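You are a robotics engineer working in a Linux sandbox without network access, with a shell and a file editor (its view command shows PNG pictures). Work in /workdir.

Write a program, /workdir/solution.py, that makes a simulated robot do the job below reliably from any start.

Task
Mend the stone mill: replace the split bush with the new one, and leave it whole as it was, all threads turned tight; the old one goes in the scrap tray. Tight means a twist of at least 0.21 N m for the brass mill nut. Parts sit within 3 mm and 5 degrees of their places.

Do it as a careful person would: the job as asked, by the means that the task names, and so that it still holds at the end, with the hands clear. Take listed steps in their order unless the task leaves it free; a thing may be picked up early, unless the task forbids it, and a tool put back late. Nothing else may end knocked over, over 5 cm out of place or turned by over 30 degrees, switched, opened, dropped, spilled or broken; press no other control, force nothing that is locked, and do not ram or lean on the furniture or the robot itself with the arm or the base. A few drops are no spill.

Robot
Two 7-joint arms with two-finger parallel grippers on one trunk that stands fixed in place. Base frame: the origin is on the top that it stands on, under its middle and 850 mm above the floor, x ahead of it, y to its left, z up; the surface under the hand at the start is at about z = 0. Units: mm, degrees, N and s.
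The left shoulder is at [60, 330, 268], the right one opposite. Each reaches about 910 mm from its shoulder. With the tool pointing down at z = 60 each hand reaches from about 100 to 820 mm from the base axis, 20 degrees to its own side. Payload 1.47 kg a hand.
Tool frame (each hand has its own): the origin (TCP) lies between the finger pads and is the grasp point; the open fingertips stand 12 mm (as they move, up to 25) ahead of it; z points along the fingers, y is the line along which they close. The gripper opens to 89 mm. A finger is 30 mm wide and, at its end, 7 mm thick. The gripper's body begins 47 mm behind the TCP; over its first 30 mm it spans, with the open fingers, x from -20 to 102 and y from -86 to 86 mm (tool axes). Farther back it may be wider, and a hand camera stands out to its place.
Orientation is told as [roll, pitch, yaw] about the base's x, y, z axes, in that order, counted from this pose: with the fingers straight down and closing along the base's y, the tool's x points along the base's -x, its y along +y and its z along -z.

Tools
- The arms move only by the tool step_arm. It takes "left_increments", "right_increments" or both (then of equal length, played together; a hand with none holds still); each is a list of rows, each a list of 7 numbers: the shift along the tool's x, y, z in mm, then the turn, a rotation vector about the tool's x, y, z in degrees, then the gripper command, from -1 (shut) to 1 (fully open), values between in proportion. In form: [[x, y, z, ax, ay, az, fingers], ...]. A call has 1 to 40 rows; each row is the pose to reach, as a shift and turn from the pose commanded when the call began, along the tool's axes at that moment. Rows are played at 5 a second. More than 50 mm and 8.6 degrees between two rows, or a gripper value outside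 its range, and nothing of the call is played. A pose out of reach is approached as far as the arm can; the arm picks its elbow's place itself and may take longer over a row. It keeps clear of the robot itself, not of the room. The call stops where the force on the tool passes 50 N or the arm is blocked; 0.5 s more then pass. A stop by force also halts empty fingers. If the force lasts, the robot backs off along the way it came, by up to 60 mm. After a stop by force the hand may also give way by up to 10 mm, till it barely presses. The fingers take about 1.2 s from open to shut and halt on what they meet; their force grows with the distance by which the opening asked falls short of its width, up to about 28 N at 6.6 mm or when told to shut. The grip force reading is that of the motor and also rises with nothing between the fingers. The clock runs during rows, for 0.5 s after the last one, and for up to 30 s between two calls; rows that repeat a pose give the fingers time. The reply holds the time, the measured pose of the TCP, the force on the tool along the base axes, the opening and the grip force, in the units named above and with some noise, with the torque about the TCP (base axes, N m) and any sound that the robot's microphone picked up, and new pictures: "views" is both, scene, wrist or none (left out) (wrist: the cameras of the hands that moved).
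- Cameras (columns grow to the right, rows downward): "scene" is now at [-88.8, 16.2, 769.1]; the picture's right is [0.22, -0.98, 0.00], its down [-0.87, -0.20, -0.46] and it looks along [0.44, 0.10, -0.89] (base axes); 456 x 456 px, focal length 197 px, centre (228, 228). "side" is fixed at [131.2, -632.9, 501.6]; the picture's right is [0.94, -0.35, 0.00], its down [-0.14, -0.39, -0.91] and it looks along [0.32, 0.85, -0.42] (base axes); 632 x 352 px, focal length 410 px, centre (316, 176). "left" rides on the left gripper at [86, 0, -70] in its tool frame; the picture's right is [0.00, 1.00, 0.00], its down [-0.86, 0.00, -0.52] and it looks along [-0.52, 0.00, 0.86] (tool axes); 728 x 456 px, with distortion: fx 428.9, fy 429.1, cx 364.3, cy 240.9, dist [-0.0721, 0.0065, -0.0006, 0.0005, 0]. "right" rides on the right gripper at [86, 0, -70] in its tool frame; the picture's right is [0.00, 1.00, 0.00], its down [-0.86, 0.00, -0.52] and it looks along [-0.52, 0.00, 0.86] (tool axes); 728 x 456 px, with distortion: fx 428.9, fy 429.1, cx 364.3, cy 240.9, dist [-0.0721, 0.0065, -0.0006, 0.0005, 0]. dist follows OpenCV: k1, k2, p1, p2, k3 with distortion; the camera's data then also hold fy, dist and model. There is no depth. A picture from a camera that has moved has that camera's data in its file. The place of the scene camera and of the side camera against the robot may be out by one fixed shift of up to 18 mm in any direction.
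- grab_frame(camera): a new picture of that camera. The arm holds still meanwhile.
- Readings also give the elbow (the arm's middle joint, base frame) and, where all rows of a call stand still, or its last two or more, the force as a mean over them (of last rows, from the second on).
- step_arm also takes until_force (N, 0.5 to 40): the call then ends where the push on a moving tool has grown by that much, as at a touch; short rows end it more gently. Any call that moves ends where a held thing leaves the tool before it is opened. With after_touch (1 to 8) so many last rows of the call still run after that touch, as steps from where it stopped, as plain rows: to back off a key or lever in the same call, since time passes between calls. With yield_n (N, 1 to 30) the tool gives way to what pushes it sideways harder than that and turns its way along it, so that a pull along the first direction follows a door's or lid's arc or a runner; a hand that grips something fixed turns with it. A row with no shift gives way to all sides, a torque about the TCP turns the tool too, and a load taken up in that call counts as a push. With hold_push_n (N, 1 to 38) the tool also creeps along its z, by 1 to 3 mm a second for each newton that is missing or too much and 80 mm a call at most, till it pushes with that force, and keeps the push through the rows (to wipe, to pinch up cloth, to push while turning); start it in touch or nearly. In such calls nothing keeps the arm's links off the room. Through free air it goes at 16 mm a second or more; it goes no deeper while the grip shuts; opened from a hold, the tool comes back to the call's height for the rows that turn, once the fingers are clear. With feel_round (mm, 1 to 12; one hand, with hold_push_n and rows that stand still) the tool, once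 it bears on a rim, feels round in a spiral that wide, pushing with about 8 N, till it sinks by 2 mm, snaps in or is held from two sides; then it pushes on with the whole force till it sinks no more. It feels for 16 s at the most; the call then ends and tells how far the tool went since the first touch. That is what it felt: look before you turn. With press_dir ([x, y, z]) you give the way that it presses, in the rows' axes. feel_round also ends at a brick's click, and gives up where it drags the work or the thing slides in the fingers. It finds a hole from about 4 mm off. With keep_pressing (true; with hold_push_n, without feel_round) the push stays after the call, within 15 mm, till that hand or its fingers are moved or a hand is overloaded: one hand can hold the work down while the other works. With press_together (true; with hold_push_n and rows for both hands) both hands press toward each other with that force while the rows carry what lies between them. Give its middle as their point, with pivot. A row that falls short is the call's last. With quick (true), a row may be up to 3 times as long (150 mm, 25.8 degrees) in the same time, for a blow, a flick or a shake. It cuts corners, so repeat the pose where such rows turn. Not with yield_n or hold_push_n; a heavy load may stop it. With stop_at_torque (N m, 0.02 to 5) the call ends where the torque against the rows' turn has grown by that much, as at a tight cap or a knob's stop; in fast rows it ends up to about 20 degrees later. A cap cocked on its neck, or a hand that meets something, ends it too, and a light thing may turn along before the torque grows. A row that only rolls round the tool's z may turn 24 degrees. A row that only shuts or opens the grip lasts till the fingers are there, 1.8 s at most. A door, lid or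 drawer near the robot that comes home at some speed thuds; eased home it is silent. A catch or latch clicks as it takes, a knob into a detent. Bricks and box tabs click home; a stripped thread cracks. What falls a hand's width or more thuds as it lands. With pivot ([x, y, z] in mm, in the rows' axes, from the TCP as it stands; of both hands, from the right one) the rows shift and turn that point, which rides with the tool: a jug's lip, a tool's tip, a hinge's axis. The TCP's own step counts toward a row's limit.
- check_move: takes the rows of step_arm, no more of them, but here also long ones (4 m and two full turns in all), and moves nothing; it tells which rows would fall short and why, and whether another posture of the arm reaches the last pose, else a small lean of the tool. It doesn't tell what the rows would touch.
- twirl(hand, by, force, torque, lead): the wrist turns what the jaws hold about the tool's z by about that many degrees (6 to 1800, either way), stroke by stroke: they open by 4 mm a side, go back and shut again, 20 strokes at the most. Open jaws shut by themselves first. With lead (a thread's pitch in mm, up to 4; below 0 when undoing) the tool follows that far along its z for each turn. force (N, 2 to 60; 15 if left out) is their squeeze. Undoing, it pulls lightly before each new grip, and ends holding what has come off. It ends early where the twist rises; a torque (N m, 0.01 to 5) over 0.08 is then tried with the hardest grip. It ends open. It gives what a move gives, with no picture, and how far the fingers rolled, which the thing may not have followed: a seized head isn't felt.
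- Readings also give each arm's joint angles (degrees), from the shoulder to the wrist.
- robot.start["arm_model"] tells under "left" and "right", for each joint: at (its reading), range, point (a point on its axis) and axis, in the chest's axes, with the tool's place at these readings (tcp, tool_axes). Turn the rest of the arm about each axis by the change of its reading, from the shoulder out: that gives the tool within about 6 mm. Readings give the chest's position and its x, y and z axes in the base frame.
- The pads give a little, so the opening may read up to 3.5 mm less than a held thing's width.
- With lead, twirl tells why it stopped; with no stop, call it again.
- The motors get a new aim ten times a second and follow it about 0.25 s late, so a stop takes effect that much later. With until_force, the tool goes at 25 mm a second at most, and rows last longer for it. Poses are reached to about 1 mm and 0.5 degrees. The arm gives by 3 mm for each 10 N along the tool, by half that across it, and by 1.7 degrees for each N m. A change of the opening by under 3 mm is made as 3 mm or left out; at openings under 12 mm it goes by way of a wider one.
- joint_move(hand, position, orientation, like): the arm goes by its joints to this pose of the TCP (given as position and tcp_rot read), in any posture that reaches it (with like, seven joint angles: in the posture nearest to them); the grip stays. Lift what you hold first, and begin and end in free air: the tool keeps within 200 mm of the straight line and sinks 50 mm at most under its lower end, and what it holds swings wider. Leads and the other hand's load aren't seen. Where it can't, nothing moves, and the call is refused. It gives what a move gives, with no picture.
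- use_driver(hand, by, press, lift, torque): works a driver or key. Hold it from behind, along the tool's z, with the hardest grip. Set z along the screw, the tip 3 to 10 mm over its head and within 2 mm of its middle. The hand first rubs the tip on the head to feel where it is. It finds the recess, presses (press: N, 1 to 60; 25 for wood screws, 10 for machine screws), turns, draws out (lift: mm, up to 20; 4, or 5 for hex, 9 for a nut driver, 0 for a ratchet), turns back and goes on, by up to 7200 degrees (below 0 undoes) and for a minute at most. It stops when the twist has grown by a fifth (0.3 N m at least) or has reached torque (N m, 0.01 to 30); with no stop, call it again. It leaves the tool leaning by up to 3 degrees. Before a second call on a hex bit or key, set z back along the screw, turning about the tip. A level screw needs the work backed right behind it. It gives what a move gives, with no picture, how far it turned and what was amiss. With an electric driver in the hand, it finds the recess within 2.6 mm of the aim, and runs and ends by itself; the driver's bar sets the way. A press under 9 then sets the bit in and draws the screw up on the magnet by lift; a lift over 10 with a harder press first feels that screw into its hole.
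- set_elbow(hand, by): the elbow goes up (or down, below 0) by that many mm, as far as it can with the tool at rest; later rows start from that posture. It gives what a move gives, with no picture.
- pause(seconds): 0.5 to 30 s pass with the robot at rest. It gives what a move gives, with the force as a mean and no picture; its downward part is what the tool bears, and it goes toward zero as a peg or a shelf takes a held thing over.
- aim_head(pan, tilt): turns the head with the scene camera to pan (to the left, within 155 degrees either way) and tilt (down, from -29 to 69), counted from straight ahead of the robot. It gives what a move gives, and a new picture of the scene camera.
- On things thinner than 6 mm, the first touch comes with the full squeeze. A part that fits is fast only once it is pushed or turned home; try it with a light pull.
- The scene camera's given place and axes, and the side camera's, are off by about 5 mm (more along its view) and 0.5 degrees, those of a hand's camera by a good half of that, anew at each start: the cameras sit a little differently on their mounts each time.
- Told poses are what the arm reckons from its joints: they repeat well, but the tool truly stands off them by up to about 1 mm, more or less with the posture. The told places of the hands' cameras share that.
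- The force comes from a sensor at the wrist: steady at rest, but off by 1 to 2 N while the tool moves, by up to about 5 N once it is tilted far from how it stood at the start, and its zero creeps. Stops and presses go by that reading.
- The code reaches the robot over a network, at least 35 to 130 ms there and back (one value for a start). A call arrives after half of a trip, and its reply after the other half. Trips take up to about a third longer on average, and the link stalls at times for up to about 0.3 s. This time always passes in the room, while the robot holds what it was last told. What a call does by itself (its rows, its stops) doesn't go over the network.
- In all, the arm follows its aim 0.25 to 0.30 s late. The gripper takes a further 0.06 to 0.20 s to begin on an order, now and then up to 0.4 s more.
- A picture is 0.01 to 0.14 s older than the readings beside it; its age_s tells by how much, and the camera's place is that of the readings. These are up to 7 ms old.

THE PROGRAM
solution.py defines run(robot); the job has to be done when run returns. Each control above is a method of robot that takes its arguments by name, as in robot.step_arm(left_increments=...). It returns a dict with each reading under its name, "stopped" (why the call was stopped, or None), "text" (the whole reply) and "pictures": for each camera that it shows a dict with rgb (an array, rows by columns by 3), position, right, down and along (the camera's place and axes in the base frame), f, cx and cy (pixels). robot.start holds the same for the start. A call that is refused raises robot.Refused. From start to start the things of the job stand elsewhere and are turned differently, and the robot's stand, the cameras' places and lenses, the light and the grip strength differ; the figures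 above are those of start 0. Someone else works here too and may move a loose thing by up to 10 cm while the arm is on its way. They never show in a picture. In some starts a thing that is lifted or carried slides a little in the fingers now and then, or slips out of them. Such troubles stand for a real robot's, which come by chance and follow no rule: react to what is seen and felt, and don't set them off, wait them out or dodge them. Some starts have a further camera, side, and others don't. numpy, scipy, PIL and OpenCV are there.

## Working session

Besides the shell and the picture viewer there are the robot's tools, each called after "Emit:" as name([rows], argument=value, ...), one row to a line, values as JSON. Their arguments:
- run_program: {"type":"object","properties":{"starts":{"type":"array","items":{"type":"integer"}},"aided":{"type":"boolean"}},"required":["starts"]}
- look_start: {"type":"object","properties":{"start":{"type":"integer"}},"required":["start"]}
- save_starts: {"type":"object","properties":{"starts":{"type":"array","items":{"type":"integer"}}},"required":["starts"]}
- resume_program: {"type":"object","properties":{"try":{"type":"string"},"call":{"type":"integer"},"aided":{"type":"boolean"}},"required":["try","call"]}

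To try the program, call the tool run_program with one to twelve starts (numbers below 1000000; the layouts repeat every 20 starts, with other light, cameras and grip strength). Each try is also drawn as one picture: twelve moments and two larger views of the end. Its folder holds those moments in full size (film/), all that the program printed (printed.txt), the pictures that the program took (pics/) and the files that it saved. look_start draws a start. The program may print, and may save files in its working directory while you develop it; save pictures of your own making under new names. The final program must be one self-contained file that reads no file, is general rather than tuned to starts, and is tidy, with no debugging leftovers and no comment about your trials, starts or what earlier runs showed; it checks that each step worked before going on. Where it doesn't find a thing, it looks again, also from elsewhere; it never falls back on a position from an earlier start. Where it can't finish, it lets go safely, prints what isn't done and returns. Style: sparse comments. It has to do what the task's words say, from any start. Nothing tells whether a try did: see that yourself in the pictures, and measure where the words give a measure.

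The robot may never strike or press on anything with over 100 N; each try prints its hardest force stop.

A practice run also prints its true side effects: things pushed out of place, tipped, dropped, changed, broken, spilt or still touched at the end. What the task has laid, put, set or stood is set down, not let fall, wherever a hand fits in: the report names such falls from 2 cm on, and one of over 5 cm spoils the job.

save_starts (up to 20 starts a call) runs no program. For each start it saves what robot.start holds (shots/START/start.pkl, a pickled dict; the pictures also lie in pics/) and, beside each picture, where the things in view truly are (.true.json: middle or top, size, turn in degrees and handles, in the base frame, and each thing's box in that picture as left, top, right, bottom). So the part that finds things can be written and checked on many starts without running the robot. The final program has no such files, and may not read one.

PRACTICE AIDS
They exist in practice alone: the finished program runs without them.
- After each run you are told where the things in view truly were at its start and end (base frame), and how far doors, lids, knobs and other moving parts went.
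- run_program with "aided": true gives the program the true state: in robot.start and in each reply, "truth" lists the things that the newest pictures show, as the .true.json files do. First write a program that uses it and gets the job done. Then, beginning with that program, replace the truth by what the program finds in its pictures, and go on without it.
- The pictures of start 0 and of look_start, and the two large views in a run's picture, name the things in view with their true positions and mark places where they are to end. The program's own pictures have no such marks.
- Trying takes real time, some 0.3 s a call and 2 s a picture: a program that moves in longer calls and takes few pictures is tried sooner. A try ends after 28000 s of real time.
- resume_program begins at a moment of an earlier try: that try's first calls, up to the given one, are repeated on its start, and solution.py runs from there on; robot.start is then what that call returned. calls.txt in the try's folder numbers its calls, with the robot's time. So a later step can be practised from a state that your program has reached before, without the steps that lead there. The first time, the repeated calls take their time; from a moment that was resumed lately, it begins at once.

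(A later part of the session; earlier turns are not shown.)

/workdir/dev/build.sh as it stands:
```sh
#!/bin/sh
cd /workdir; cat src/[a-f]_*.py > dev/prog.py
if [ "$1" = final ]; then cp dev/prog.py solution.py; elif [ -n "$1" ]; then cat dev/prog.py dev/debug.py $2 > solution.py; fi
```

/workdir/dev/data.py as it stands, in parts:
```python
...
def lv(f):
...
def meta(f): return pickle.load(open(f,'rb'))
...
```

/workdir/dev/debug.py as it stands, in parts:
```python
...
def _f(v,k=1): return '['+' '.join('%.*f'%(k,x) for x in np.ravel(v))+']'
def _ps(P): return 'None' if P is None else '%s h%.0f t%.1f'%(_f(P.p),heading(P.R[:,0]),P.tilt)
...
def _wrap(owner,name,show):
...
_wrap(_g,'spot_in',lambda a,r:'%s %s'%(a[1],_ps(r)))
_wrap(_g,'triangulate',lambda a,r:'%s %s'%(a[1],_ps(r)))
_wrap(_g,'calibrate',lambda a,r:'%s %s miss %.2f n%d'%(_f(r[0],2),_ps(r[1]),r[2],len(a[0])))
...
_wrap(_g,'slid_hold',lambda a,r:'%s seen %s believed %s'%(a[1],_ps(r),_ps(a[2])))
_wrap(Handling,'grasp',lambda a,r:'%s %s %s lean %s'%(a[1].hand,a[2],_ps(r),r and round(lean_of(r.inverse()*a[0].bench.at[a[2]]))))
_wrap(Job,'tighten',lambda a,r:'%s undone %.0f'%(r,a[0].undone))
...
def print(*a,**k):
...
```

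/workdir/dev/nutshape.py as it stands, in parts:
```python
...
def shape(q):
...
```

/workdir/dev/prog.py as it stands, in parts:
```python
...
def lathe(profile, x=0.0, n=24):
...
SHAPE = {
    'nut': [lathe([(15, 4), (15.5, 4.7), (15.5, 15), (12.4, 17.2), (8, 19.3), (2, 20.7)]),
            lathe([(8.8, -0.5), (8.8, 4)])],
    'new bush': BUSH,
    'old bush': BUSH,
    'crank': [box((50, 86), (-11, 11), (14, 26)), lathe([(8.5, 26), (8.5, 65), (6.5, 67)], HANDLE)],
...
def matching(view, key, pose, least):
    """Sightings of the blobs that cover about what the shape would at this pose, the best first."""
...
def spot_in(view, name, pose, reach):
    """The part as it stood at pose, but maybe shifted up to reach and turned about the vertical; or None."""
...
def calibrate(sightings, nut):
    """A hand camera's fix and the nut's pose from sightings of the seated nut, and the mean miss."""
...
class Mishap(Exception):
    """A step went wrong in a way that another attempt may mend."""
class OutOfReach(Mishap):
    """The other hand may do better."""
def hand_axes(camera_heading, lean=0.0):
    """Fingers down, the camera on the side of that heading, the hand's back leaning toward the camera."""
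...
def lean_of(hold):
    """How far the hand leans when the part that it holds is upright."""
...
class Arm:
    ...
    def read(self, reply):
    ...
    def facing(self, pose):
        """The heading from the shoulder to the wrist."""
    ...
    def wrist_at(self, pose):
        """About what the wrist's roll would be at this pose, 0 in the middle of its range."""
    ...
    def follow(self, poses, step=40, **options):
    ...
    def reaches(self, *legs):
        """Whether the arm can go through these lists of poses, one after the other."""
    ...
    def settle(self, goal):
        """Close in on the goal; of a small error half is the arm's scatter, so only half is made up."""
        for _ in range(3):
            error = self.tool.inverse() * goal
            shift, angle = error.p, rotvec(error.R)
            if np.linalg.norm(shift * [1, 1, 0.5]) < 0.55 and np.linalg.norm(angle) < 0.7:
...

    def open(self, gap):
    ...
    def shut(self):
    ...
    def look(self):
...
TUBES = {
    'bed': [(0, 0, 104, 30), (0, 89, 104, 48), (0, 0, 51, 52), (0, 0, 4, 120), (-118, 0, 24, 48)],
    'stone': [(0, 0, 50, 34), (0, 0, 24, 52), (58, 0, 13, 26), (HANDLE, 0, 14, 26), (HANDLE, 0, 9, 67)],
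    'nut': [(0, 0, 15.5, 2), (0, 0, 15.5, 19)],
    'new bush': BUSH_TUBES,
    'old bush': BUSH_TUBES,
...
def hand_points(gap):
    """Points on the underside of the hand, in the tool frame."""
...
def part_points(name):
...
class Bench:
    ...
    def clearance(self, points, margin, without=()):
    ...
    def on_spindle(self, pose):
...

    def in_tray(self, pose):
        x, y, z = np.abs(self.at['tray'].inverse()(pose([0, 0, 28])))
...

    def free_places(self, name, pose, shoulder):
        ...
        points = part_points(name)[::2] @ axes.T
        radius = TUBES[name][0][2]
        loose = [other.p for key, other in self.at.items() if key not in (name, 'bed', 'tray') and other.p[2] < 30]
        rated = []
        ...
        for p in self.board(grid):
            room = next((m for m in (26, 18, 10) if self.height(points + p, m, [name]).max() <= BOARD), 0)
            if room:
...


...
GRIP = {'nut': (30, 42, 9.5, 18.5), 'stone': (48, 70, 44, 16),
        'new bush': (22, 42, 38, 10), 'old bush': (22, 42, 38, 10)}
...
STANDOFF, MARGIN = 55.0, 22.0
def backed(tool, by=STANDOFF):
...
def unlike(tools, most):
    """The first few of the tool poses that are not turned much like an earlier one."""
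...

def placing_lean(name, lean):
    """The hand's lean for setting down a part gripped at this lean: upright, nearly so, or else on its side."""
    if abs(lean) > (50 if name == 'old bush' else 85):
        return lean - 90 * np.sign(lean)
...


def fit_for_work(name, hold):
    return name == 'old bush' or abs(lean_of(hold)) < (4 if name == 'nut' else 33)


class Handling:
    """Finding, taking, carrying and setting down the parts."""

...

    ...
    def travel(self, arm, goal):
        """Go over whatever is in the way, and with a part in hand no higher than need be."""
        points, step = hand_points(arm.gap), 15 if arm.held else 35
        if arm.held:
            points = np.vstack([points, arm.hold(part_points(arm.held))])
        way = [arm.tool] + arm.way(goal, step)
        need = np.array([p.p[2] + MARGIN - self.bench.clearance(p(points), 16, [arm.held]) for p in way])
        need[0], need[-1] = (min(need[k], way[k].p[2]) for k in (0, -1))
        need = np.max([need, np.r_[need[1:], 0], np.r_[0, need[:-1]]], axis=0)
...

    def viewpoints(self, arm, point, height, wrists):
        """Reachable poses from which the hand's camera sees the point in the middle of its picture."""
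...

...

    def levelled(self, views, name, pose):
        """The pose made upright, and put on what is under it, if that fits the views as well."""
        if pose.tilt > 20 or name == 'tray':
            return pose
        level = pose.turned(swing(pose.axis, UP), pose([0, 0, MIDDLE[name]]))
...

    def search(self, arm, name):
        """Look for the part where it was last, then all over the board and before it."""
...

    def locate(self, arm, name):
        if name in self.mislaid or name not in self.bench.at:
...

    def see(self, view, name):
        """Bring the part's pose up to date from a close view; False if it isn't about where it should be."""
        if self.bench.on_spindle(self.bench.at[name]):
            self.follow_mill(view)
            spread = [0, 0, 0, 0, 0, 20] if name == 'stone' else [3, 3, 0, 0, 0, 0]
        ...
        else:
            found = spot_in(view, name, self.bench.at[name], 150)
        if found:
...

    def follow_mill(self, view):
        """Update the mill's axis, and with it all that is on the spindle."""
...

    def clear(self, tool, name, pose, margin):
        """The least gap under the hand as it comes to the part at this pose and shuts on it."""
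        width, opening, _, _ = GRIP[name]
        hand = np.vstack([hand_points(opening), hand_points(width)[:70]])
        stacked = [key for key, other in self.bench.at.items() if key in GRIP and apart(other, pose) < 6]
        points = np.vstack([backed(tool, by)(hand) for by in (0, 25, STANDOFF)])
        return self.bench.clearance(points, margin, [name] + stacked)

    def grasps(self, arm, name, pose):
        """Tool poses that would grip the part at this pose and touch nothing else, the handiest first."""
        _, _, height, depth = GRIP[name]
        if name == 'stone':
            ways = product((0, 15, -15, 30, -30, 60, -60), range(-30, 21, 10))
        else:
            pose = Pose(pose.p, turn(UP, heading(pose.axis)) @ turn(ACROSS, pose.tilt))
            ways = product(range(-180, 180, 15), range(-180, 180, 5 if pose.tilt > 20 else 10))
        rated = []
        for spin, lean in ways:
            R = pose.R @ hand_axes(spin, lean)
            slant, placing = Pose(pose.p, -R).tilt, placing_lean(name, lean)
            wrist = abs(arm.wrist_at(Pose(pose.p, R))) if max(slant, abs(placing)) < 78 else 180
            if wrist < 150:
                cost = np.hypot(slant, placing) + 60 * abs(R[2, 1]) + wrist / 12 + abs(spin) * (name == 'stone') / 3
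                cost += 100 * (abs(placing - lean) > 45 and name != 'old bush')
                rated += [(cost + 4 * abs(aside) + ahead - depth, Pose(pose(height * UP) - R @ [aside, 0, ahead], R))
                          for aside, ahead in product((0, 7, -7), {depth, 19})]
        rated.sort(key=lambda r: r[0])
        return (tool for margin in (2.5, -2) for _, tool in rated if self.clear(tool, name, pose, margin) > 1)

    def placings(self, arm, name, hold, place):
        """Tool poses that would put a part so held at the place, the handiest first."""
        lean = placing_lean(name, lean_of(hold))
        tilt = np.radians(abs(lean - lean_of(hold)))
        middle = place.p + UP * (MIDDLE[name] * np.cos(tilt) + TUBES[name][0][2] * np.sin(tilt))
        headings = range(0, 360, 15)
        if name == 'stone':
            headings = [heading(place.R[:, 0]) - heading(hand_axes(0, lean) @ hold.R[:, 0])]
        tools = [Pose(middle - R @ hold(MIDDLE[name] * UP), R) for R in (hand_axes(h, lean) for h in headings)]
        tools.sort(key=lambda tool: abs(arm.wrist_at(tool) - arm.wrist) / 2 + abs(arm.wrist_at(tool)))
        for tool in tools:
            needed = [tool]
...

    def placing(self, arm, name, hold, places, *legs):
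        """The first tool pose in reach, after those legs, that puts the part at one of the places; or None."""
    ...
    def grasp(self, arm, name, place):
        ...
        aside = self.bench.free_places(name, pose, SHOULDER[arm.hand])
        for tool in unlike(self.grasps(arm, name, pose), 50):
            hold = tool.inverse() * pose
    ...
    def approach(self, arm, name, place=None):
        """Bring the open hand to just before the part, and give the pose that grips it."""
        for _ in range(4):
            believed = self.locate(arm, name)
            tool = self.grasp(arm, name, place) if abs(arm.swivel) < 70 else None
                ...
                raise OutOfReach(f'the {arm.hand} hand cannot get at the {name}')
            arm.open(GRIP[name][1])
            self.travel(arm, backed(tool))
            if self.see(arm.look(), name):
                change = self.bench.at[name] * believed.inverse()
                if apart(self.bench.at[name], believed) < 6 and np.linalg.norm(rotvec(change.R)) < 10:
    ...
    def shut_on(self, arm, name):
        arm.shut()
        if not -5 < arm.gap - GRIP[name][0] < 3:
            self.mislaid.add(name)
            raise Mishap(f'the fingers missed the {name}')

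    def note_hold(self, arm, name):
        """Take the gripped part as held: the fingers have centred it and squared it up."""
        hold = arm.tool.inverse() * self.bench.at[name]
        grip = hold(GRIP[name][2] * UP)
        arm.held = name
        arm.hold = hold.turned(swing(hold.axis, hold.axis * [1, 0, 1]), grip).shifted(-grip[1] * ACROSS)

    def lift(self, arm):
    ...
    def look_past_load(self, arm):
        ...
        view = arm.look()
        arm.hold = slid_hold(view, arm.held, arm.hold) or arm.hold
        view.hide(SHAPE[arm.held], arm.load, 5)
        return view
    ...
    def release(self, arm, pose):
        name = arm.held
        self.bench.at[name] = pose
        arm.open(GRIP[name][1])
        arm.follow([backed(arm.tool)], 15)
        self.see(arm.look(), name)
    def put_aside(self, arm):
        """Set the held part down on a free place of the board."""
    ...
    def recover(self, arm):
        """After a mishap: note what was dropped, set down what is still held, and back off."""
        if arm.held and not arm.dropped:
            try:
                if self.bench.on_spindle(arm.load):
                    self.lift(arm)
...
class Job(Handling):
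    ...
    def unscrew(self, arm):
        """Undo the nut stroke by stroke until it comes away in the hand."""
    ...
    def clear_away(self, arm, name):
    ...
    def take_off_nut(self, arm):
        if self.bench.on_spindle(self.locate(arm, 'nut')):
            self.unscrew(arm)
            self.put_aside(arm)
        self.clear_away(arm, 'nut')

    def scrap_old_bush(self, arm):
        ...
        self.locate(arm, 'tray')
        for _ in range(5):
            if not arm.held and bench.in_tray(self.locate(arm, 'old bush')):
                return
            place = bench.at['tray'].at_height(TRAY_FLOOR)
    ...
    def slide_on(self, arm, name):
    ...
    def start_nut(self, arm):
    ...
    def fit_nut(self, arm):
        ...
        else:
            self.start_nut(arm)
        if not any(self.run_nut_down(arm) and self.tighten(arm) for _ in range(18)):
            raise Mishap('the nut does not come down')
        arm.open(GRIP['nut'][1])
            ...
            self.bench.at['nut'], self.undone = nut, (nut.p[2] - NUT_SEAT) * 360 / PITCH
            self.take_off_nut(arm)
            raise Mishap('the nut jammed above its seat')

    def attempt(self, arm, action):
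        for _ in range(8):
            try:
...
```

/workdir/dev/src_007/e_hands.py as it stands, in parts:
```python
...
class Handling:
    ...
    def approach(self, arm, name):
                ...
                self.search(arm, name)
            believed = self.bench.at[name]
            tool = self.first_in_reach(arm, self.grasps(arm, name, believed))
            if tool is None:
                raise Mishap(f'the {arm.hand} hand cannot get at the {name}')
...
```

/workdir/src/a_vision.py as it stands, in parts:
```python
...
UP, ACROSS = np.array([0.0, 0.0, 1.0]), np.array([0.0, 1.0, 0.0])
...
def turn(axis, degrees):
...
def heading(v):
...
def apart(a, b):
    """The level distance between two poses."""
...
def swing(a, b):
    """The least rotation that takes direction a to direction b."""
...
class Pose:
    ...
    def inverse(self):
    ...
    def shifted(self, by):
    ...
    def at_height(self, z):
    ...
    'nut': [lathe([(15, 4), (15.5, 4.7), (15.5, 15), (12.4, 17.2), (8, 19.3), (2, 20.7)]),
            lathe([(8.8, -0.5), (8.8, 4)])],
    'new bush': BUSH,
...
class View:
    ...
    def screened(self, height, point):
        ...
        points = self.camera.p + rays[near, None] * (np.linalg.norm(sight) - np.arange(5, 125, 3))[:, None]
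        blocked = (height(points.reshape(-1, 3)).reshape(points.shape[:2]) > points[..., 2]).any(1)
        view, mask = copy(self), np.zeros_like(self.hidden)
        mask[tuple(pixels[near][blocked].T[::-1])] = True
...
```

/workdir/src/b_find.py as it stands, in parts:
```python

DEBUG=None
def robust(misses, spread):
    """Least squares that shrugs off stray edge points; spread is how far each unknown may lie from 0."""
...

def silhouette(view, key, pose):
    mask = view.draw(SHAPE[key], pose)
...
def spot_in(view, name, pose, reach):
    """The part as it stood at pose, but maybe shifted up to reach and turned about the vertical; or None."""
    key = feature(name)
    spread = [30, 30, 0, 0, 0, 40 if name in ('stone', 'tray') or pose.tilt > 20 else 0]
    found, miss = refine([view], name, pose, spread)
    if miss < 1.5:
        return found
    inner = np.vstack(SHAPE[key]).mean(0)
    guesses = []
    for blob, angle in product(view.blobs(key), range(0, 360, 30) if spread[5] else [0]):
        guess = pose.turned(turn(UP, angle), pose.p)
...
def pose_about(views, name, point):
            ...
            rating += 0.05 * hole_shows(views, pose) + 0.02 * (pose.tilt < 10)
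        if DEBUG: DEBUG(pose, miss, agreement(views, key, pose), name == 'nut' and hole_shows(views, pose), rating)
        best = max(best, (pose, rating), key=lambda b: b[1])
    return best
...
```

View /workdir/v1.png

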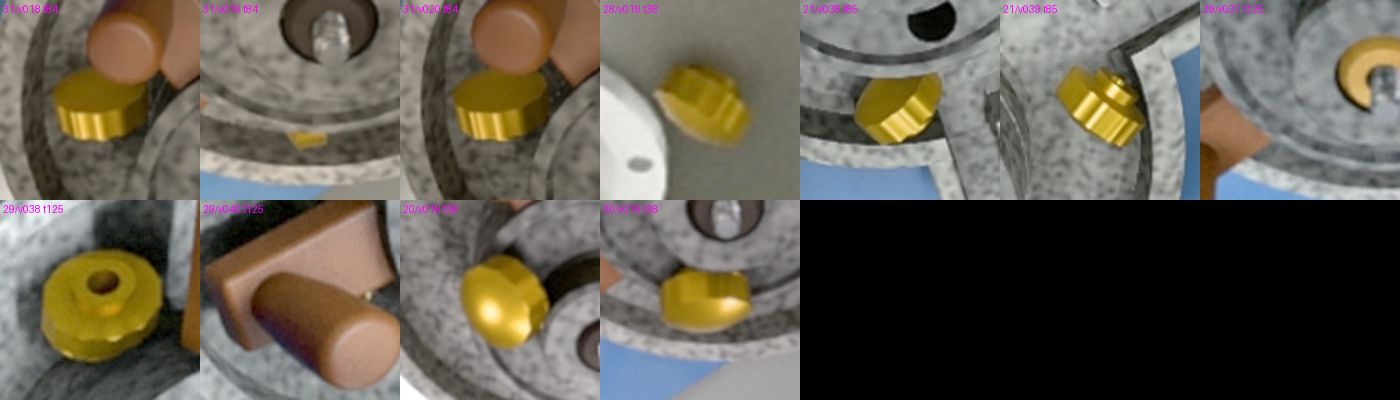

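```bash
cd /workdir && cat > dev/cal2.py <<'E'
from cases import *
import prog,re
OLD=[lathe([(15, 4), (15.5, 4.7), (15.5, 15), (12.4, 17.2), (8, 19.3), (2, 20.7)])]
NEW=[lathe([(15.5, 4.8), (15.8, 5.2), (15.8, 15.2), (12.6, 17.5), (8, 19.5), (2, 20.7)]), lathe([(8.5, 0), (8.5, 4.8)])]
CUR=prog.SHAPE['nut']
for run in sorted(glob.glob('runs/010_*')+glob.glob('runs/011_*'))[::2]:
    ms=[(f,meta(f)) for f in sorted(glob.glob(run+'/v0[01]*.pkl'))]
    logged=re.findall(r'> calibrate (.*)',open(run+'/log.txt').read())
    for cam,lg in zip(('left','right'),logged):
        fs=[f for f,m in ms if m['cam']==cam and 'set_up_camera' in m['who']]
        print(run[5:],cam,'logged',lg)
        for tag,sh in (('cur',CUR),('new',NEW)):
            prog.SHAPE['nut']=sh; S=[]; nut=None
            for f in fs:
                v=lv(f); nut=spot_in(v,'nut',nut or v.at['nut'],150)
                if nut: S+=matching(v,'nut',nut,0.6)[:1]
            fix,n,miss=calibrate(S,nut)
            print('     ',tag,'          ',fix.round(2),n.p.round(1),'%.2f'%miss,len(S))
E
time python3 dev/cal2.py
```

```text
010_start10 left logged [1.97 -0.50 -0.63 -0.08 0.21 -0.04] [259.0 7.6 116.0] h92 t0.0 miss 0.51 n6
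      cur            [ 2.06 -0.55 -0.65 -0.09  0.18 -0.06] [259.    7.6 116. ] 0.50 6
      new            [ 2.05 -0.49 -1.04 -0.12  0.18 -0.06] [259.    7.6 116. ] 0.52 6
010_start10 right logged [-0.09 3.70 2.48 0.31 0.15 -0.35] [260.6 7.9 116.0] h92 t0.0 miss 0.46 n6
      cur            [-0.12  3.74  2.52  0.32  0.16 -0.35] [260.6   7.9 116. ] 0.45 6
      new            [-0.06  3.74  1.98  0.27  0.14 -0.34] [260.6   7.9 116. ] 0.49 6
010_start13 left logged [-0.21 1.66 3.40 -0.25 0.07 0.20] [349.9 -2.0 116.0] h90 t0.0 miss 0.50 n6
      cur            [-0.28  1.71  3.28 -0.23  0.09  0.19] [349.9  -2.  116. ] 0.49 6
      new            [-0.28  2.1   3.34 -0.15  0.09  0.23] [350.   -2.1 116. ] 0.56 6
010_start13 right logged [1.26 2.45 -2.11 -0.02 0.49 -0.59] [349.2 -1.6 116.0] h90 t0.0 miss 0.48 n6
      cur            [ 1.25  2.45 -2.11 -0.03  0.5  -0.58] [349.2  -1.6 116. ] 0.47 6
      new            [ 1.29  2.57 -2.47 -0.03  0.48 -0.58] [349.2  -1.6 116. ] 0.50 6
010_start15 left logged [1.48 1.53 0.90 0.33 -0.07 0.40] [281.2 33.8 116.0] h90 t0.0 miss 0.46 n6
      cur            [ 1.41  1.39  0.84  0.3  -0.05  0.44] [281.2  33.8 116. ] 0.50 6
      new            [ 1.4   1.38  0.29  0.24 -0.05  0.43] [281.2  33.8 116. ] 0.57 6
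010_start15 right logged [-1.64 0.90 -0.53 0.19 0.08 0.27] [279.4 32.4 116.0] h90 t0.0 miss 0.53 n6
      cur            [-1.56  0.77 -0.66  0.15  0.05  0.28] [279.4  32.4 116. ] 0.52 6
      new            [-1.58  0.87 -1.02  0.13  0.06  0.3 ] [279.4  32.4 116. ] 0.55 6
010_start17 left logged [4.74 0.63 3.07 0.02 -0.26 0.20] [268.3 -44.0 116.0] h87 t0.0 miss 0.63 n6
      cur            [ 4.82  0.65  3.08  0.03 -0.28  0.19] [268.3 -44.  116. ] 0.61 6
      new            [ 4.89  0.84  2.92  0.04 -0.3   0.22] [268.3 -44.  116. ] 0.63 6
010_start17 right logged [1.61 0.54 4.41 -0.04 0.16 -0.07] [267.0 -43.5 116.0] h87 t0.0 miss 0.63 n6
      cur            [ 1.62  0.56  4.4  -0.03  0.16 -0.06] [266.9 -43.5 116. ] 0.63 6
      new            [ 1.67  0.59  3.93 -0.08  0.14 -0.05] [266.9 -43.5 116. ] 0.62 6
010_start19 left logged [4.34 -0.33 -3.60 0.19 0.06 -0.15] [240.7 43.0 116.0] h88 t0.0 miss 0.50 n6
      cur            [ 4.35 -0.32 -3.66  0.19  0.06 -0.15] [240.7  43.  116. ] 0.51 6
      new            [ 4.34 -0.28 -4.08  0.15  0.06 -0.15] [240.6  43.  116. ] 0.56 6
010_start19 right logged [0.90 2.12 -2.63 -0.04 0.12 -0.15] [239.4 44.3 116.0] h88 t0.0 miss 0.47 n6
      cur            [ 0.88  2.12 -2.55 -0.04  0.12 -0.12] [239.4  44.3 116. ] 0.45 6
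      new            [ 0.85  2.21 -2.93 -0.05  0.13 -0.11] [239.4  44.3 116. ] 0.48 6
011_start20 left logged [-2.29 0.20 -1.44 0.48 0.11 0.12] [335.7 112.9 116.0] h89 t0.0 miss 0.52 n6
      cur            [-2.18  0.22 -1.4   0.49  0.08  0.14] [335.8 112.9 116. ] 0.51 6
      new            [-2.2   0.32 -1.8   0.48  0.08  0.15] [335.7 112.9 116. ] 0.54 6
011_start20 right logged [-0.25 1.91 -5.50 0.10 0.13 -0.01] [334.5 112.1 116.0] h89 t0.0 miss 0.62 n6
      cur            [-0.25  1.93 -5.48  0.11  0.13  0.  ] [334.4 112.1 116. ] 0.62 6
      new            [-0.28  2.01 -5.8   0.09  0.14  0.02] [334.4 112.1 116. ] 0.66 6
011_start22 left logged [0.92 1.09 0.77 -0.28 -0.33 0.17] [266.4 32.1 116.0] h90 t0.0 miss 0.52 n6
      cur            [ 0.91  1.01  0.82 -0.3  -0.32  0.16] [266.4  32.1 116. ] 0.52 6
      new            [ 0.88  1.12  0.48 -0.31 -0.31  0.15] [266.4  32.1 116. ] 0.57 6
011_start22 right logged [-1.68 -0.00 2.13 -0.08 0.04 0.37] [265.2 31.9 116.0] h90 t0.0 miss 0.57 n6
      cur            [-1.65 -0.04  2.14 -0.09  0.03  0.39] [265.2  32.  116. ] 0.54 6
      new            [-1.69  0.22  1.95 -0.05  0.03  0.34] [265.2  32.  116. ] 0.61 6
011_start24 left logged [0.13 0.26 2.17 0.09 0.14 0.19] [246.8 -12.0 116.0] h91 t0.0 miss 0.62 n6
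      cur            [0.06 0.25 2.2  0.08 0.17 0.18] [246.8 -12.  116. ] 0.61 6
      new            [0.15 0.52 2.22 0.14 0.15 0.18] [246.7 -12.1 116. ] 0.59 6
011_start24 right logged [-1.05 1.57 2.96 -0.03 0.29 0.09] [246.1 -13.5 116.0] h91 t0.0 miss 0.48 n6
      cur            [-0.85  1.47  2.88 -0.06  0.22  0.12] [246.1 -13.5 116. ] 0.47 6
      new            [-1.12  1.64  2.72 -0.05  0.31  0.09] [246.1 -13.4 116. ] 0.53 6
011_start26 left logged [-1.77 -0.09 2.20 0.29 -0.01 0.09] [287.3 99.9 116.0] h87 t0.0 miss 0.49 n6
      cur            [-1.69 -0.14  2.15  0.28 -0.03  0.14] [287.4  99.9 116. ] 0.49 6
      new            [-1.68  0.02  1.92  0.28 -0.03  0.07] [287.3  99.9 116. ] 0.48 6
011_start26 right logged [-0.05 0.84 1.86 -0.05 0.03 -0.19] [286.7 98.8 116.0] h87 t0.0 miss 0.57 n6
      cur            [-0.08  0.86  1.94 -0.04  0.03 -0.21] [286.7  98.8 116. ] 0.56 6
      new            [-0.04  1.12  1.78 -0.01  0.02 -0.15] [286.8  98.8 116. ] 0.62 6
011_start28 left logged [1.77 -0.61 2.35 0.15 0.18 0.28] [261.4 -36.4 116.0] h92 t0.0 miss 0.53 n6
      cur            [ 1.75 -0.83  2.35  0.1   0.19  0.28] [261.3 -36.4 116. ] 0.54 6
      new            [ 1.78 -0.57  2.01  0.12  0.18  0.34] [261.3 -36.4 116. ] 0.58 6
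011_start28 right logged [-0.46 0.57 -1.53 -0.03 0.27 0.10] [261.9 -36.4 116.0] h92 t0.0 miss 0.45 n6
      cur            [-0.49  0.43 -1.62 -0.07  0.29  0.06] [261.9 -36.4 116. ] 0.47 6
      new            [-0.5   0.55 -2.   -0.08  0.29  0.06] [261.9 -36.4 116. ] 0.49 6
011_start30 left logged [-0.27 -0.12 -0.52 -0.09 -0.02 -0.02] [258.6 6.0 116.0] h92 t0.0 miss 0.52 n6
      cur            [-0.26 -0.19 -0.61 -0.11 -0.03 -0.04] [258.6   6.1 116. ] 0.51 6
      new            [-0.3  -0.13 -1.05 -0.14 -0.02 -0.05] [258.6   6.1 116. ] 0.54 6
011_start30 right logged [-0.10 2.41 -3.98 0.03 0.04 -0.21] [259.5 8.5 116.0] h92 t0.0 miss 0.49 n6
      cur            [-0.08  2.34 -4.06  0.02  0.03 -0.22] [259.5   8.5 116. ] 0.48 6
      new            [-0.06  2.4  -4.55 -0.01  0.02 -0.23] [259.5   8.5 116. ] 0.51 6
real	0m48.046s
user	0m47.739s
sys	0m1.284s
```

```bash
cd /workdir && python3 - <<'E'
import re
def sub(f,a,b,n=1):
    s=open(f).read(); assert s.count(a)==n,(f,a,s.count(a)); open(f,'w').write(s.replace(a,b))
A,B,C,D,H,J=['src/'+x for x in('a_vision.py','b_find.py','c_arm.py','d_bench.py','e_hands.py','f_job.py')]
sub(A,"lathe([(8.8, -0.5), (8.8, 4)])]","lathe([(8.5, 0), (8.5, 4)])]")
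sub(A,"""        blocked = (height(points.reshape(-1, 3)).reshape(points.shape[:2]) > points[..., 2]).any(1)
""","""        tops = height(points.reshape(-1, 3)).reshape(points.shape[:2])
        blocked = (tops > np.maximum(points[..., 2], point[2] - 5)).any(1)
""")
sub(B,"DEBUG=None\n","\n")
sub(B,"        if DEBUG: DEBUG(pose, miss, agreement(views, key, pose), name == 'nut' and hole_shows(views, pose), rating)\n","")
sub(B,"""def silhouette(view""","""def core(name):
    \"\"\"The middle of the feature by which the part is told.\"\"\"
    return np.vstack(SHAPE[feature(name)]).mean(0) if name == 'stone' else MIDDLE[name] * UP


def silhouette(view""")
sub(B,"""    key = feature(name)
    spread = [30, 30, 0, 0, 0, 40 if name in ('stone', 'tray') or pose.tilt > 20 else 0]
""","""    key, inner = feature(name), core(name)
    spread = [30, 30, 0, 0, 0, 40 if name in ('stone', 'tray') or name != 'nut' and pose.tilt > 20 else 0]
""")
sub(B,"""    inner = np.vstack(SHAPE[key]).mean(0)
    guesses = []
""","""    guesses = []
""")
sub(B,"""    key = feature(name)
    inner = np.vstack(SHAPE[key]).mean(0)
    if name == 'stone':""","""    key, inner = feature(name), core(name)
    if name == 'stone':""")

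sub(D,"""    def in_tray(self, pose):""","""    def within(self, point):
        \"\"\"Whether the point lies where a part could have got to.\"\"\"
        along, across, _ = self.board.inverse()(point)
        return -10 < point[2] < 160 and across > -150 and abs(along) < 480

    def in_tray(self, pose):""")
sub(D,"""        radius = TUBES[name][0][2]
""","""        spare = 15 * (pose.tilt > 20 and name != 'stone')
        radius = TUBES[name][0][2] + spare
""")
sub(D,"self.height(points + p, m, [name])","self.height(points + p, m + spare, [name])")

sub(H,'''def placing_lean(name, lean):
    """The hand's lean for setting down a part gripped at this lean: upright, nearly so, or else on its side."""
    if abs(lean)''','''def pinched(hold):
    """Whether the fingers hold the part anyhow, as where room is short, and not square by its sides."""
    return abs(hold.axis[1]) > 0.2


def jaws(name, hold):
    """The width of a part so held, and the opening to ask for."""
    return (56, 68) if pinched(hold) and name.endswith('bush') else GRIP[name][:2]


def placing_lean(name, hold):
    """The hand's lean for setting down a part so held: upright, nearly so, or else on its side."""
    lean = 0.0 if pinched(hold) else lean_of(hold)
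    if abs(lean)''')
sub(H,"    return name == 'old bush' or abs(lean_of(hold)) < (4 if name == 'nut' else 33)",
      "    return name == 'old bush' or not pinched(hold) and abs(lean_of(hold)) < (4 if name == 'nut' else 33)")
s=open(H).read()
a=s.index("    def viewpoints("); b=s.index("    def levelled(")
s=s[:a]+'''    def views_round(self, arm, name, point, height, slope, wrists):
        """Views of the point from several sides, with the other brass part masked out."""
        rival = {'nut': 'new bush', 'new bush': 'nut'}.get(name)
        for wrist in wrists:
            R = hand_axes(arm.facing(Pose(point + 500 * UP)) - wrist)
            pose = Pose(point + height * UP + R[:, 0] * (slope * (height + 70) - 86), R)
            pose = pose.shifted(UP * max(0, 30 - self.bench.clearance(pose(hand_points(89)), 25)))
            if arm.reaches([pose]):
                self.travel(arm, pose)
                view = arm.look()
                if rival in self.bench.at.keys() - self.mislaid:
                    view.hide(SHAPE[rival], self.bench.at[rival], 2)
                yield view

    def screened(self, view, name, point):
        return view.screened(lambda points: self.bench.height(points, 0, {name} | self.mislaid), point)

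    def make_out(self, views, name, points):
        """The part's pose if the views show it about one of the points; else None."""
        found, best = None, 0.6
        for point in points:
            screened = [self.screened(view, name, point) for view in views]
            pose, rating = pose_about(screened, name, point)
            if rating > best:
                found, best = self.levelled(screened, name, pose), rating
        return found

'''+s[b:]
a=s.index("    def search("); b=s.index("    def locate(")
s=s[:a]+'''    def look_over(self, arm, name, place):
        """The part's pose if it is about that place, or None; a closer look settles how a fallen one lies."""
        views = self.views_round(arm, name, place, 210, 0.45, (0, 100, -100))
        if name == 'tray':
            return next(filter(None, (spot_in(view, name, self.bench.board, 480) for view in views)), None)
        views = list(views)
        found = self.make_out(views, name, filter(self.bench.within, glimpses(views, name)))
        if found and (found.tilt > 5 or name == 'nut'):
            self.bench.at[name] = found
            views += self.views_round(arm, name, found(core(name)), 110, 0.85, (-135, -45, 45, 135))
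            found = self.make_out(views, name, [found(core(name))]) or found
        return found

    def search(self, arm, name):
        """Look for the part where it was last, then all over the board and before it."""
        bench = self.bench
        arm.open(85)
        places = [bench.board([along * arm.side, across, 0]) for across in (0, 170) for along in (220, 0, -220)]
        if name in bench.at:
            last = bench.at[name].at_height(30).p
            places = [last] + sorted(places, key=lambda p: np.linalg.norm(p - last))
        for place in places:
            found = self.look_over(arm, name, place)
            if found:
                bench.at[name] = found
                self.mislaid.discard(name)
                return
        raise OutOfReach(f'the {name} is nowhere to be seen')

'''+s[b:]
a=s.index("    def clear("); b=s.index("    def placing(self")
s=s[:a]+'''    def clear(self, tool, name, pose, margin):
        """The least gap under the hand as it comes to the part at this pose and shuts on it."""
        width, opening = jaws(name, tool.inverse() * pose)
        hand = np.vstack([hand_points(opening), hand_points(width)[:70]])
        stacked = [key for key, other in self.bench.at.items() if key in GRIP and apart(other, pose) < 6]
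        points = np.vstack([backed(tool, by)(hand) for by in (0, 25, STANDOFF)])
        return self.bench.clearance(points, margin, [name] + stacked)

    def grasps(self, arm, name, pose):
        """Tool poses that would grip the part at this pose and touch nothing else, the handiest first."""
        rated = []
        for cost, R in attitudes(name, pose):
            hold = Pose(pose.p, R.T @ pose.R)
            slant, placing = Pose(pose.p, -R).tilt, placing_lean(name, hold)
            wrist = abs(arm.wrist_at(Pose(pose.p, R))) if max(slant, abs(placing)) < 78 else 180
            if wrist < 150:
                height, depth = (MIDDLE[name], 16) if pinched(hold) else GRIP[name][2:]
                cost += np.hypot(slant, placing) + 60 * abs(R[2, 1]) + wrist / 12
                cost += 200 if pinched(hold) else 100 * (abs(placing - lean_of(hold)) > 45 and name != 'old bush')
                rated += [(cost + 4 * abs(aside) + ahead - depth, Pose(pose(height * UP) - R @ [aside, 0, ahead], R))
                          for aside, ahead in product((0, 4, -4, 8, -8), {depth, 19})]
        rated.sort(key=lambda r: r[0])
        return (tool for margin in (2.5, -2) for _, tool in rated if self.clear(tool, name, pose, margin) > 1)

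    def placings(self, arm, name, hold, place):
        """Tool poses that would put a part so held at the place, the handiest first."""
        lean = placing_lean(name, hold)
        part = Pose(np.zeros(3), hand_axes(0, lean)) * hold
        foot = np.r_[part(MIDDLE[name] * UP)[:2], part(part_points(name))[:, 2].min()]
        headings = [heading(place.R[:, 0]) - heading(part.R[:, 0])] if name == 'stone' else range(0, 360, 15)
        tools = [Pose(place.p - turn(UP, h) @ foot, hand_axes(h, lean)) for h in headings]
        tools.sort(key=lambda tool: abs(arm.wrist_at(tool) - arm.wrist) / 2 + abs(arm.wrist_at(tool)))
        for tool in tools:
            needed, laid = [tool], tool * hold
            if laid.tilt > 60 and name != 'old bush':   # on its side, it has to be taken up once more
                needed.append(Pose(laid(MIDDLE[name] * UP) + 19 * UP, hand_axes(heading(laid.axis), 15)))
            if all(abs(arm.wrist_at(t)) < 150 and self.clear(t, name, laid, 4) > -1 for t in needed):
                yield tool

'''+s[b:]
s=s.replace('''class Handling:''','''def attitudes(name, pose):
    """Ways to turn the hand to the part, each with a cost: square to its sides, and to a fallen one anyhow."""
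    if name == 'stone':
        ways = product((0, 15, -15, 30, -30, 60, -60), range(-30, 21, 10))
        return [(abs(spin) / 3, pose.R @ hand_axes(spin, lean)) for spin, lean in ways]
    axes, spins = turn(UP, heading(pose.axis)) @ turn(ACROSS, pose.tilt), range(0, 360, 15)
    ways = list(product([axes], spins, range(-180, 180, 5 if pose.tilt > 20 else 10)))
    if pose.tilt > 20:
        level, spins = (np.eye(3), spins) if name == 'nut' else (axes @ turn(ACROSS, -90), (90, -90))
        ways += product([level], spins, range(-30, 31, 15))
    return [(0, R @ hand_axes(spin, lean)) for R, spin, lean in ways]


class Handling:''')
open(H,'w').write(s)
sub(H,"        if pose.tilt > 20 or name == 'tray':\n","        if pose.tilt > 20:\n")
sub(H,'''        if self.bench.on_spindle(self.bench.at[name]):
            self.follow_mill(view)''','''        believed = self.bench.at[name]
        if self.bench.on_spindle(believed):
            self.follow_mill(view)''')
sub(H,"found = spot_in(view, name, self.bench.at[name], 150)","found = spot_in(self.screened(view, name, believed(core(name))), name, believed, 150)")
sub(H,"unlike(self.grasps(arm, name, pose), 50)","unlike(self.grasps(arm, name, pose), 70)")
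sub(H,"""            arm.open(GRIP[name][1])
            self.travel(arm, backed(tool))""","""            arm.open(jaws(name, tool.inverse() * believed)[1])
            self.travel(arm, backed(tool))""")
sub(H,"""        arm.shut()
        if not -5 < arm.gap - GRIP[name][0] < 3:
""","""        arm.shut()
        hold = arm.tool.inverse() * self.bench.at[name]
        if not (-12 if pinched(hold) else -5) < arm.gap - jaws(name, hold)[0] < (6 if pinched(hold) else 3):
""")
sub(H,'''        """Take the gripped part as held: the fingers have centred it and squared it up."""
        hold = arm.tool.inverse() * self.bench.at[name]
        grip = hold(GRIP[name][2] * UP)
        arm.held = name
        arm.hold = hold.turned(swing(hold.axis, hold.axis * [1, 0, 1]), grip).shifted(-grip[1] * ACROSS)
''','''        """Take the gripped part as held: by its sides, the fingers have centred it and squared it up."""
        hold = arm.tool.inverse() * self.bench.at[name]
        if not pinched(hold):
            grip = hold(GRIP[name][2] * UP)
            hold = hold.turned(swing(hold.axis, hold.axis * [1, 0, 1]), grip).shifted(-grip[1] * ACROSS)
        arm.held, arm.hold = name, hold
''')
sub(H,"""            arm.open(GRIP[name][1])
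            self.mislaid.add(name)
            raise Mishap(f'the {name} is caught')""","""            arm.open(jaws(name, arm.hold)[1])
            self.mislaid.add(name)
            raise Mishap(f'the {name} is caught')""")
sub(H,"""        for _ in range(4):
            self.grip(""","""        for _ in range(5):
            self.grip(""")
sub(H,"""        arm.hold = slid_hold(view, arm.held, arm.hold) or arm.hold
""","""        if not pinched(arm.hold):
            arm.hold = slid_hold(view, arm.held, arm.hold) or arm.hold
""")
sub(H,"""        arm.open(GRIP[name][1])
        arm.follow([backed(arm.tool)], 15)
        self.see(arm.look(), name)
""","""        arm.open(jaws(name, arm.hold)[1])
        arm.follow([backed(arm.tool)], 15)
        if fit_for_work(name, arm.hold):
            self.see(arm.look(), name)
        else:
            self.mislaid.add(name)
""")
sub(H,"""        if arm.held and not arm.dropped:
            try:
""","""        name = arm.held
        if name and not arm.dropped:
            try:
""")
sub(H,"""        if arm.held:
            self.bench.at[arm.held] = arm.load
            self.mislaid.add(arm.held)
""","""        if arm.held:
            self.bench.at[name] = arm.load
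        if name:
            self.mislaid.add(name)
""")

sub(J,"""        for _ in range(3):
            pose = self.locate(arm, name)
            if pose.tilt < 5""","""        for _ in range(5):
            pose = self.locate(arm, name)
            if pose.tilt < 5""")
sub(J,'''        if self.bench.on_spindle(self.locate(arm, 'nut')):
            self.unscrew(arm)
            self.put_aside(arm)
        self.clear_away(arm, 'nut')
''','''        """Stand the nut on the board; if it has fallen where the stone is in the way, that comes off first."""
        try:
            if self.bench.on_spindle(self.locate(arm, 'nut')):
                self.unscrew(arm)
                self.put_aside(arm)
            self.clear_away(arm, 'nut')
        except OutOfReach:
            if arm.held or self.threaded or not self.bench.on_spindle(self.bench.at['stone']):
                raise
            self.clear_away(arm, 'stone')
            self.clear_away(arm, 'nut')
''')
sub(J,"""        else:
            self.start_nut(arm)
""","""        else:
            self.take_off_nut(arm)
            self.slide_on(arm, 'stone')
            self.start_nut(arm)
""")
sub('dev/debug.py',"_wrap(_g,'triangulate',lambda a,r:'%s %s'%(a[1],_ps(r)))","_wrap(_g,'pose_about',lambda a,r:'%s %s mid %s axis h%.0f n%d rating %.2f'%(a[1],_ps(r[0]),r[0] and _f(r[0](MIDDLE[a[1]]*UP)),heading(r[0].axis) if r[0] else 0,len(a[0]),r[1]))")
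sub('dev/debug.py',"r and round(lean_of(r.inverse()*a[0].bench.at[a[2]]))))","r and (round(lean_of(r.inverse()*a[0].bench.at[a[2]])),pinched(r.inverse()*a[0].bench.at[a[2]]))))")
E
dev/build.sh && awk 'length>120{print FILENAME": "FNR}' src/*.py; python3 -m pyflakes dev/prog.py 2>&1 | head
```

```text
python3.13: No module named pyflakes
```

```bash
cd /workdir && dev/build.sh && python3 -c "import sys; sys.path.insert(0,'dev'); import prog" && wc -l src/* && sed -n 1,175p src/e_hands.py
```

```text
  311 src/a_vision.py
  204 src/b_find.py
  162 src/c_arm.py
   98 src/d_bench.py
  385 src/e_hands.py
  282 src/f_job.py
 1442 total


# Width, opening to ask for, height of the grip on the part, and how far ahead of the TCP that point lies.
GRIP = {'nut': (30, 42, 9.5, 18.5), 'stone': (48, 70, 44, 16),
        'new bush': (22, 42, 38, 10), 'old bush': (22, 42, 38, 10)}
TOUCH = {'nut': 2.5, 'stone': 6.0, 'new bush': 2.5, 'old bush': 2.5}
STANDOFF, MARGIN = 55.0, 22.0


def backed(tool, by=STANDOFF):
    return tool * Pose(-by * UP)


def upright(pose):
    return Pose(pose.p, swing(pose.axis, UP) @ pose.R)


def unlike(tools, most):
    """The first few of the tool poses that are not turned much like an earlier one."""
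    kept = []
    for tool in tools:
        if all(tool.axis @ other.axis < 0.99 or tool.R[:, 0] @ other.R[:, 0] < 0.8 for other in kept):
            kept.append(tool)
            yield tool
            if len(kept) == most:
                return


def pinched(hold):
    """Whether the fingers hold the part anyhow, as where room is short, and not square by its sides."""
    return abs(hold.axis[1]) > 0.2


def jaws(name, hold):
    """The width of a part so held, and the opening to ask for."""
    return (56, 68) if pinched(hold) and name.endswith('bush') else GRIP[name][:2]


def placing_lean(name, hold):
    """The hand's lean for setting down a part so held: upright, nearly so, or else on its side."""
    lean = 0.0 if pinched(hold) else lean_of(hold)
    if abs(lean) > (50 if name == 'old bush' else 85):
        return lean - 90 * np.sign(lean)
    return lean - np.sign(lean) * np.clip(abs(lean) - 45, 0, 30 if name == 'nut' else 15)


def fit_for_work(name, hold):
    return name == 'old bush' or not pinched(hold) and abs(lean_of(hold)) < (4 if name == 'nut' else 33)


def attitudes(name, pose):
    """Ways to turn the hand to the part, each with a cost: square to its sides, and to a fallen one anyhow."""
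    if name == 'stone':
        ways = product((0, 15, -15, 30, -30, 60, -60), range(-30, 21, 10))
        return [(abs(spin) / 3, pose.R @ hand_axes(spin, lean)) for spin, lean in ways]
    axes, spins = turn(UP, heading(pose.axis)) @ turn(ACROSS, pose.tilt), range(0, 360, 15)
    ways = list(product([axes], spins, range(-180, 180, 5 if pose.tilt > 20 else 10)))
    if pose.tilt > 20:
        level, spins = (np.eye(3), spins) if name == 'nut' else (axes @ turn(ACROSS, -90), (90, -90))
        ways += product([level], spins, range(-30, 31, 15))
    return [(0, R @ hand_axes(spin, lean)) for R, spin, lean in ways]


class Handling:
    """Finding, taking, carrying and setting down the parts."""

    def __init__(self, robot):
        self.robot = robot
        self.left, self.right = Arm(robot, 'left'), Arm(robot, 'right')
        self.bench = None
        self.mislaid = set()

    def other(self, arm):
        return self.left if arm is self.right else self.right

    def rest(self, arm):
        place = np.array([330, 600 * arm.side, HIGH])
        if np.linalg.norm(arm.tool.p - place) > 20:
            arm.perch(place)

    def take_over(self, arm):
        self.rest(self.other(arm))
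        if apart(arm.tool, self.bench.board) > 420 and arm.tool.p[2] > HIGH - 20:
            arm.perch(self.bench.board([150 * arm.side, 0, 0]))

    def travel(self, arm, goal):
        """Go over whatever is in the way, and with a part in hand no higher than need be."""
        points, step = hand_points(arm.gap), 15 if arm.held else 35
        if arm.held:
            points = np.vstack([points, arm.hold(part_points(arm.held))])
        way = [arm.tool] + arm.way(goal, step)
        need = np.array([p.p[2] + MARGIN - self.bench.clearance(p(points), 16, [arm.held]) for p in way])
        need[0], need[-1] = (min(need[k], way[k].p[2]) for k in (0, -1))
        need = np.max([need, np.r_[need[1:], 0], np.r_[0, need[:-1]]], axis=0)
        if not arm.held:
            need = np.maximum(need, [p.p[2] for p in way])
        level = np.minimum(np.maximum.accumulate(need), np.maximum.accumulate(need[::-1])[::-1])
        if not arm.follow([p.at_height(z) for p, z in zip(way, level)] + [goal], 1.3 * step):
            raise Mishap(f'the {arm.hand} hand was stopped on its way')
        if np.linalg.norm(arm.tool.p - goal.p) > 8:
            raise Mishap(f'the {arm.hand} hand fell short')

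    def views_round(self, arm, name, point, height, slope, wrists):
        """Views of the point from several sides, with the other brass part masked out."""
        rival = {'nut': 'new bush', 'new bush': 'nut'}.get(name)
        for wrist in wrists:
            R = hand_axes(arm.facing(Pose(point + 500 * UP)) - wrist)
            pose = Pose(point + height * UP + R[:, 0] * (slope * (height + 70) - 86), R)
            pose = pose.shifted(UP * max(0, 30 - self.bench.clearance(pose(hand_points(89)), 25)))
            if arm.reaches([pose]):
                self.travel(arm, pose)
                view = arm.look()
                if rival in self.bench.at.keys() - self.mislaid:
                    view.hide(SHAPE[rival], self.bench.at[rival], 2)
                yield view

    def screened(self, view, name, point):
        return view.screened(lambda points: self.bench.height(points, 0, {name} | self.mislaid), point)

    def make_out(self, views, name, points):
        """The part's pose if the views show it about one of the points; else None."""
        found, best = None, 0.6
        for point in points:
            screened = [self.screened(view, name, point) for view in views]
            pose, rating = pose_about(screened, name, point)
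            if rating > best:
                found, best = self.levelled(screened, name, pose), rating
        return found

    def levelled(self, views, name, pose):
        """The pose made upright, and put on what is under it, if that fits the views as well."""
        if pose.tilt > 20:
            return pose
        level = pose.turned(swing(pose.axis, UP), pose([0, 0, MIDDLE[name]]))
        floor = BED_TOP if self.bench.on_spindle(level) else self.bench.support(name, level)
        grounded = abs(level.p[2] - floor) < 4
        found, miss = refine(views, name, level.at_height(floor) if grounded else level,
                             [10, 10, 0 if grounded else 5, 0, 0, 10 * (name == 'stone')])
        return found if miss < refine(views, name, pose, [10, 10, 5, 10, 10, 10])[1] + 0.25 else pose

    def look_over(self, arm, name, place):
        """The part's pose if it is about that place, or None; a closer look settles how a fallen one lies."""
        views = self.views_round(arm, name, place, 210, 0.45, (0, 100, -100))
        if name == 'tray':
            return next(filter(None, (spot_in(view, name, self.bench.board, 480) for view in views)), None)
        views = list(views)
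        found = self.make_out(views, name, filter(self.bench.within, glimpses(views, name)))
        if found and (found.tilt > 5 or name == 'nut'):
            self.bench.at[name] = found
            views += self.views_round(arm, name, found(core(name)), 110, 0.85, (-135, -45, 45, 135))
            found = self.make_out(views, name, [found(core(name))]) or found
        return found

    def search(self, arm, name):
        """Look for the part where it was last, then all over the board and before it."""
        bench = self.bench
        arm.open(85)
        places = [bench.board([along * arm.side, across, 0]) for across in (0, 170) for along in (220, 0, -220)]
        if name in bench.at:
            last = bench.at[name].at_height(30).p
            places = [last] + sorted(places, key=lambda p: np.linalg.norm(p - last))
        for place in places:
            found = self.look_over(arm, name, place)
            if found:
                bench.at[name] = found
                self.mislaid.discard(name)
                return
        raise OutOfReach(f'the {name} is nowhere to be seen')

    def locate(self, arm, name):
        if name in self.mislaid or name not in self.bench.at:
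            self.search(arm, name)
        return self.bench.at[name]

    def see(self, view, name):
```

```bash
cd /workdir && time python3 dev/mock.py
```

```text
new bush [200. 300.   8.] 0
   took new bush rel lean 0 slant 0 hold [ 0.  0. 10.] wrist 3
   final tilt 0 lean 0
   1.2 s, 3 checks
new bush [256. 216.  25.] 96
   took new bush rel lean -75 slant 21 hold [-0. -0. 19.] wrist -38
   put new bush [286. 196.   8.] tilt 0 lean 60Traceback (most recent call last):
  File "/workdir/dev/mock.py", line 41, in <module>
    job.pick(arm,name,place); tool,_=job.carry(arm,[place],45); print('   final tilt',round(arm.load.tilt),'lean',round(Pose([0,0,0],-arm.tool.R).tilt))
    ~~~~~~~~^^^^^^^^^^^^^^^^
  File "/workdir/dev/prog.py", line 1091, in pick
    self.grip(arm, name, self.approach(arm, name, place))
                         ~~~~~~~~~~~~~^^^^^^^^^^^^^^^^^^
  File "/workdir/dev/prog.py", line 1039, in approach
    believed = self.locate(arm, name)
  File "/workdir/dev/prog.py", line 947, in locate
    self.search(arm, name)
    ~~~~~~~~~~~^^^^^^^^^^^
  File "/workdir/dev/prog.py", line 938, in search
    found = self.look_over(arm, name, place)
  File "/workdir/dev/prog.py", line 922, in look_over
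    found = self.make_out(views, name, filter(self.bench.within, glimpses(views, name)))
                                                                 ~~~~~~~~^^^^^^^^^^^^^
  File "/workdir/dev/prog.py", line 417, in glimpses
    for pair in product(first.blobs(feature(name), 150), second.blobs(feature(name), 150)):
                        ^^^^^^^^^^^
AttributeError: 'V' object has no attribute 'blobs'

real	0m3.817s
user	0m3.938s
sys	0m0.072s
```

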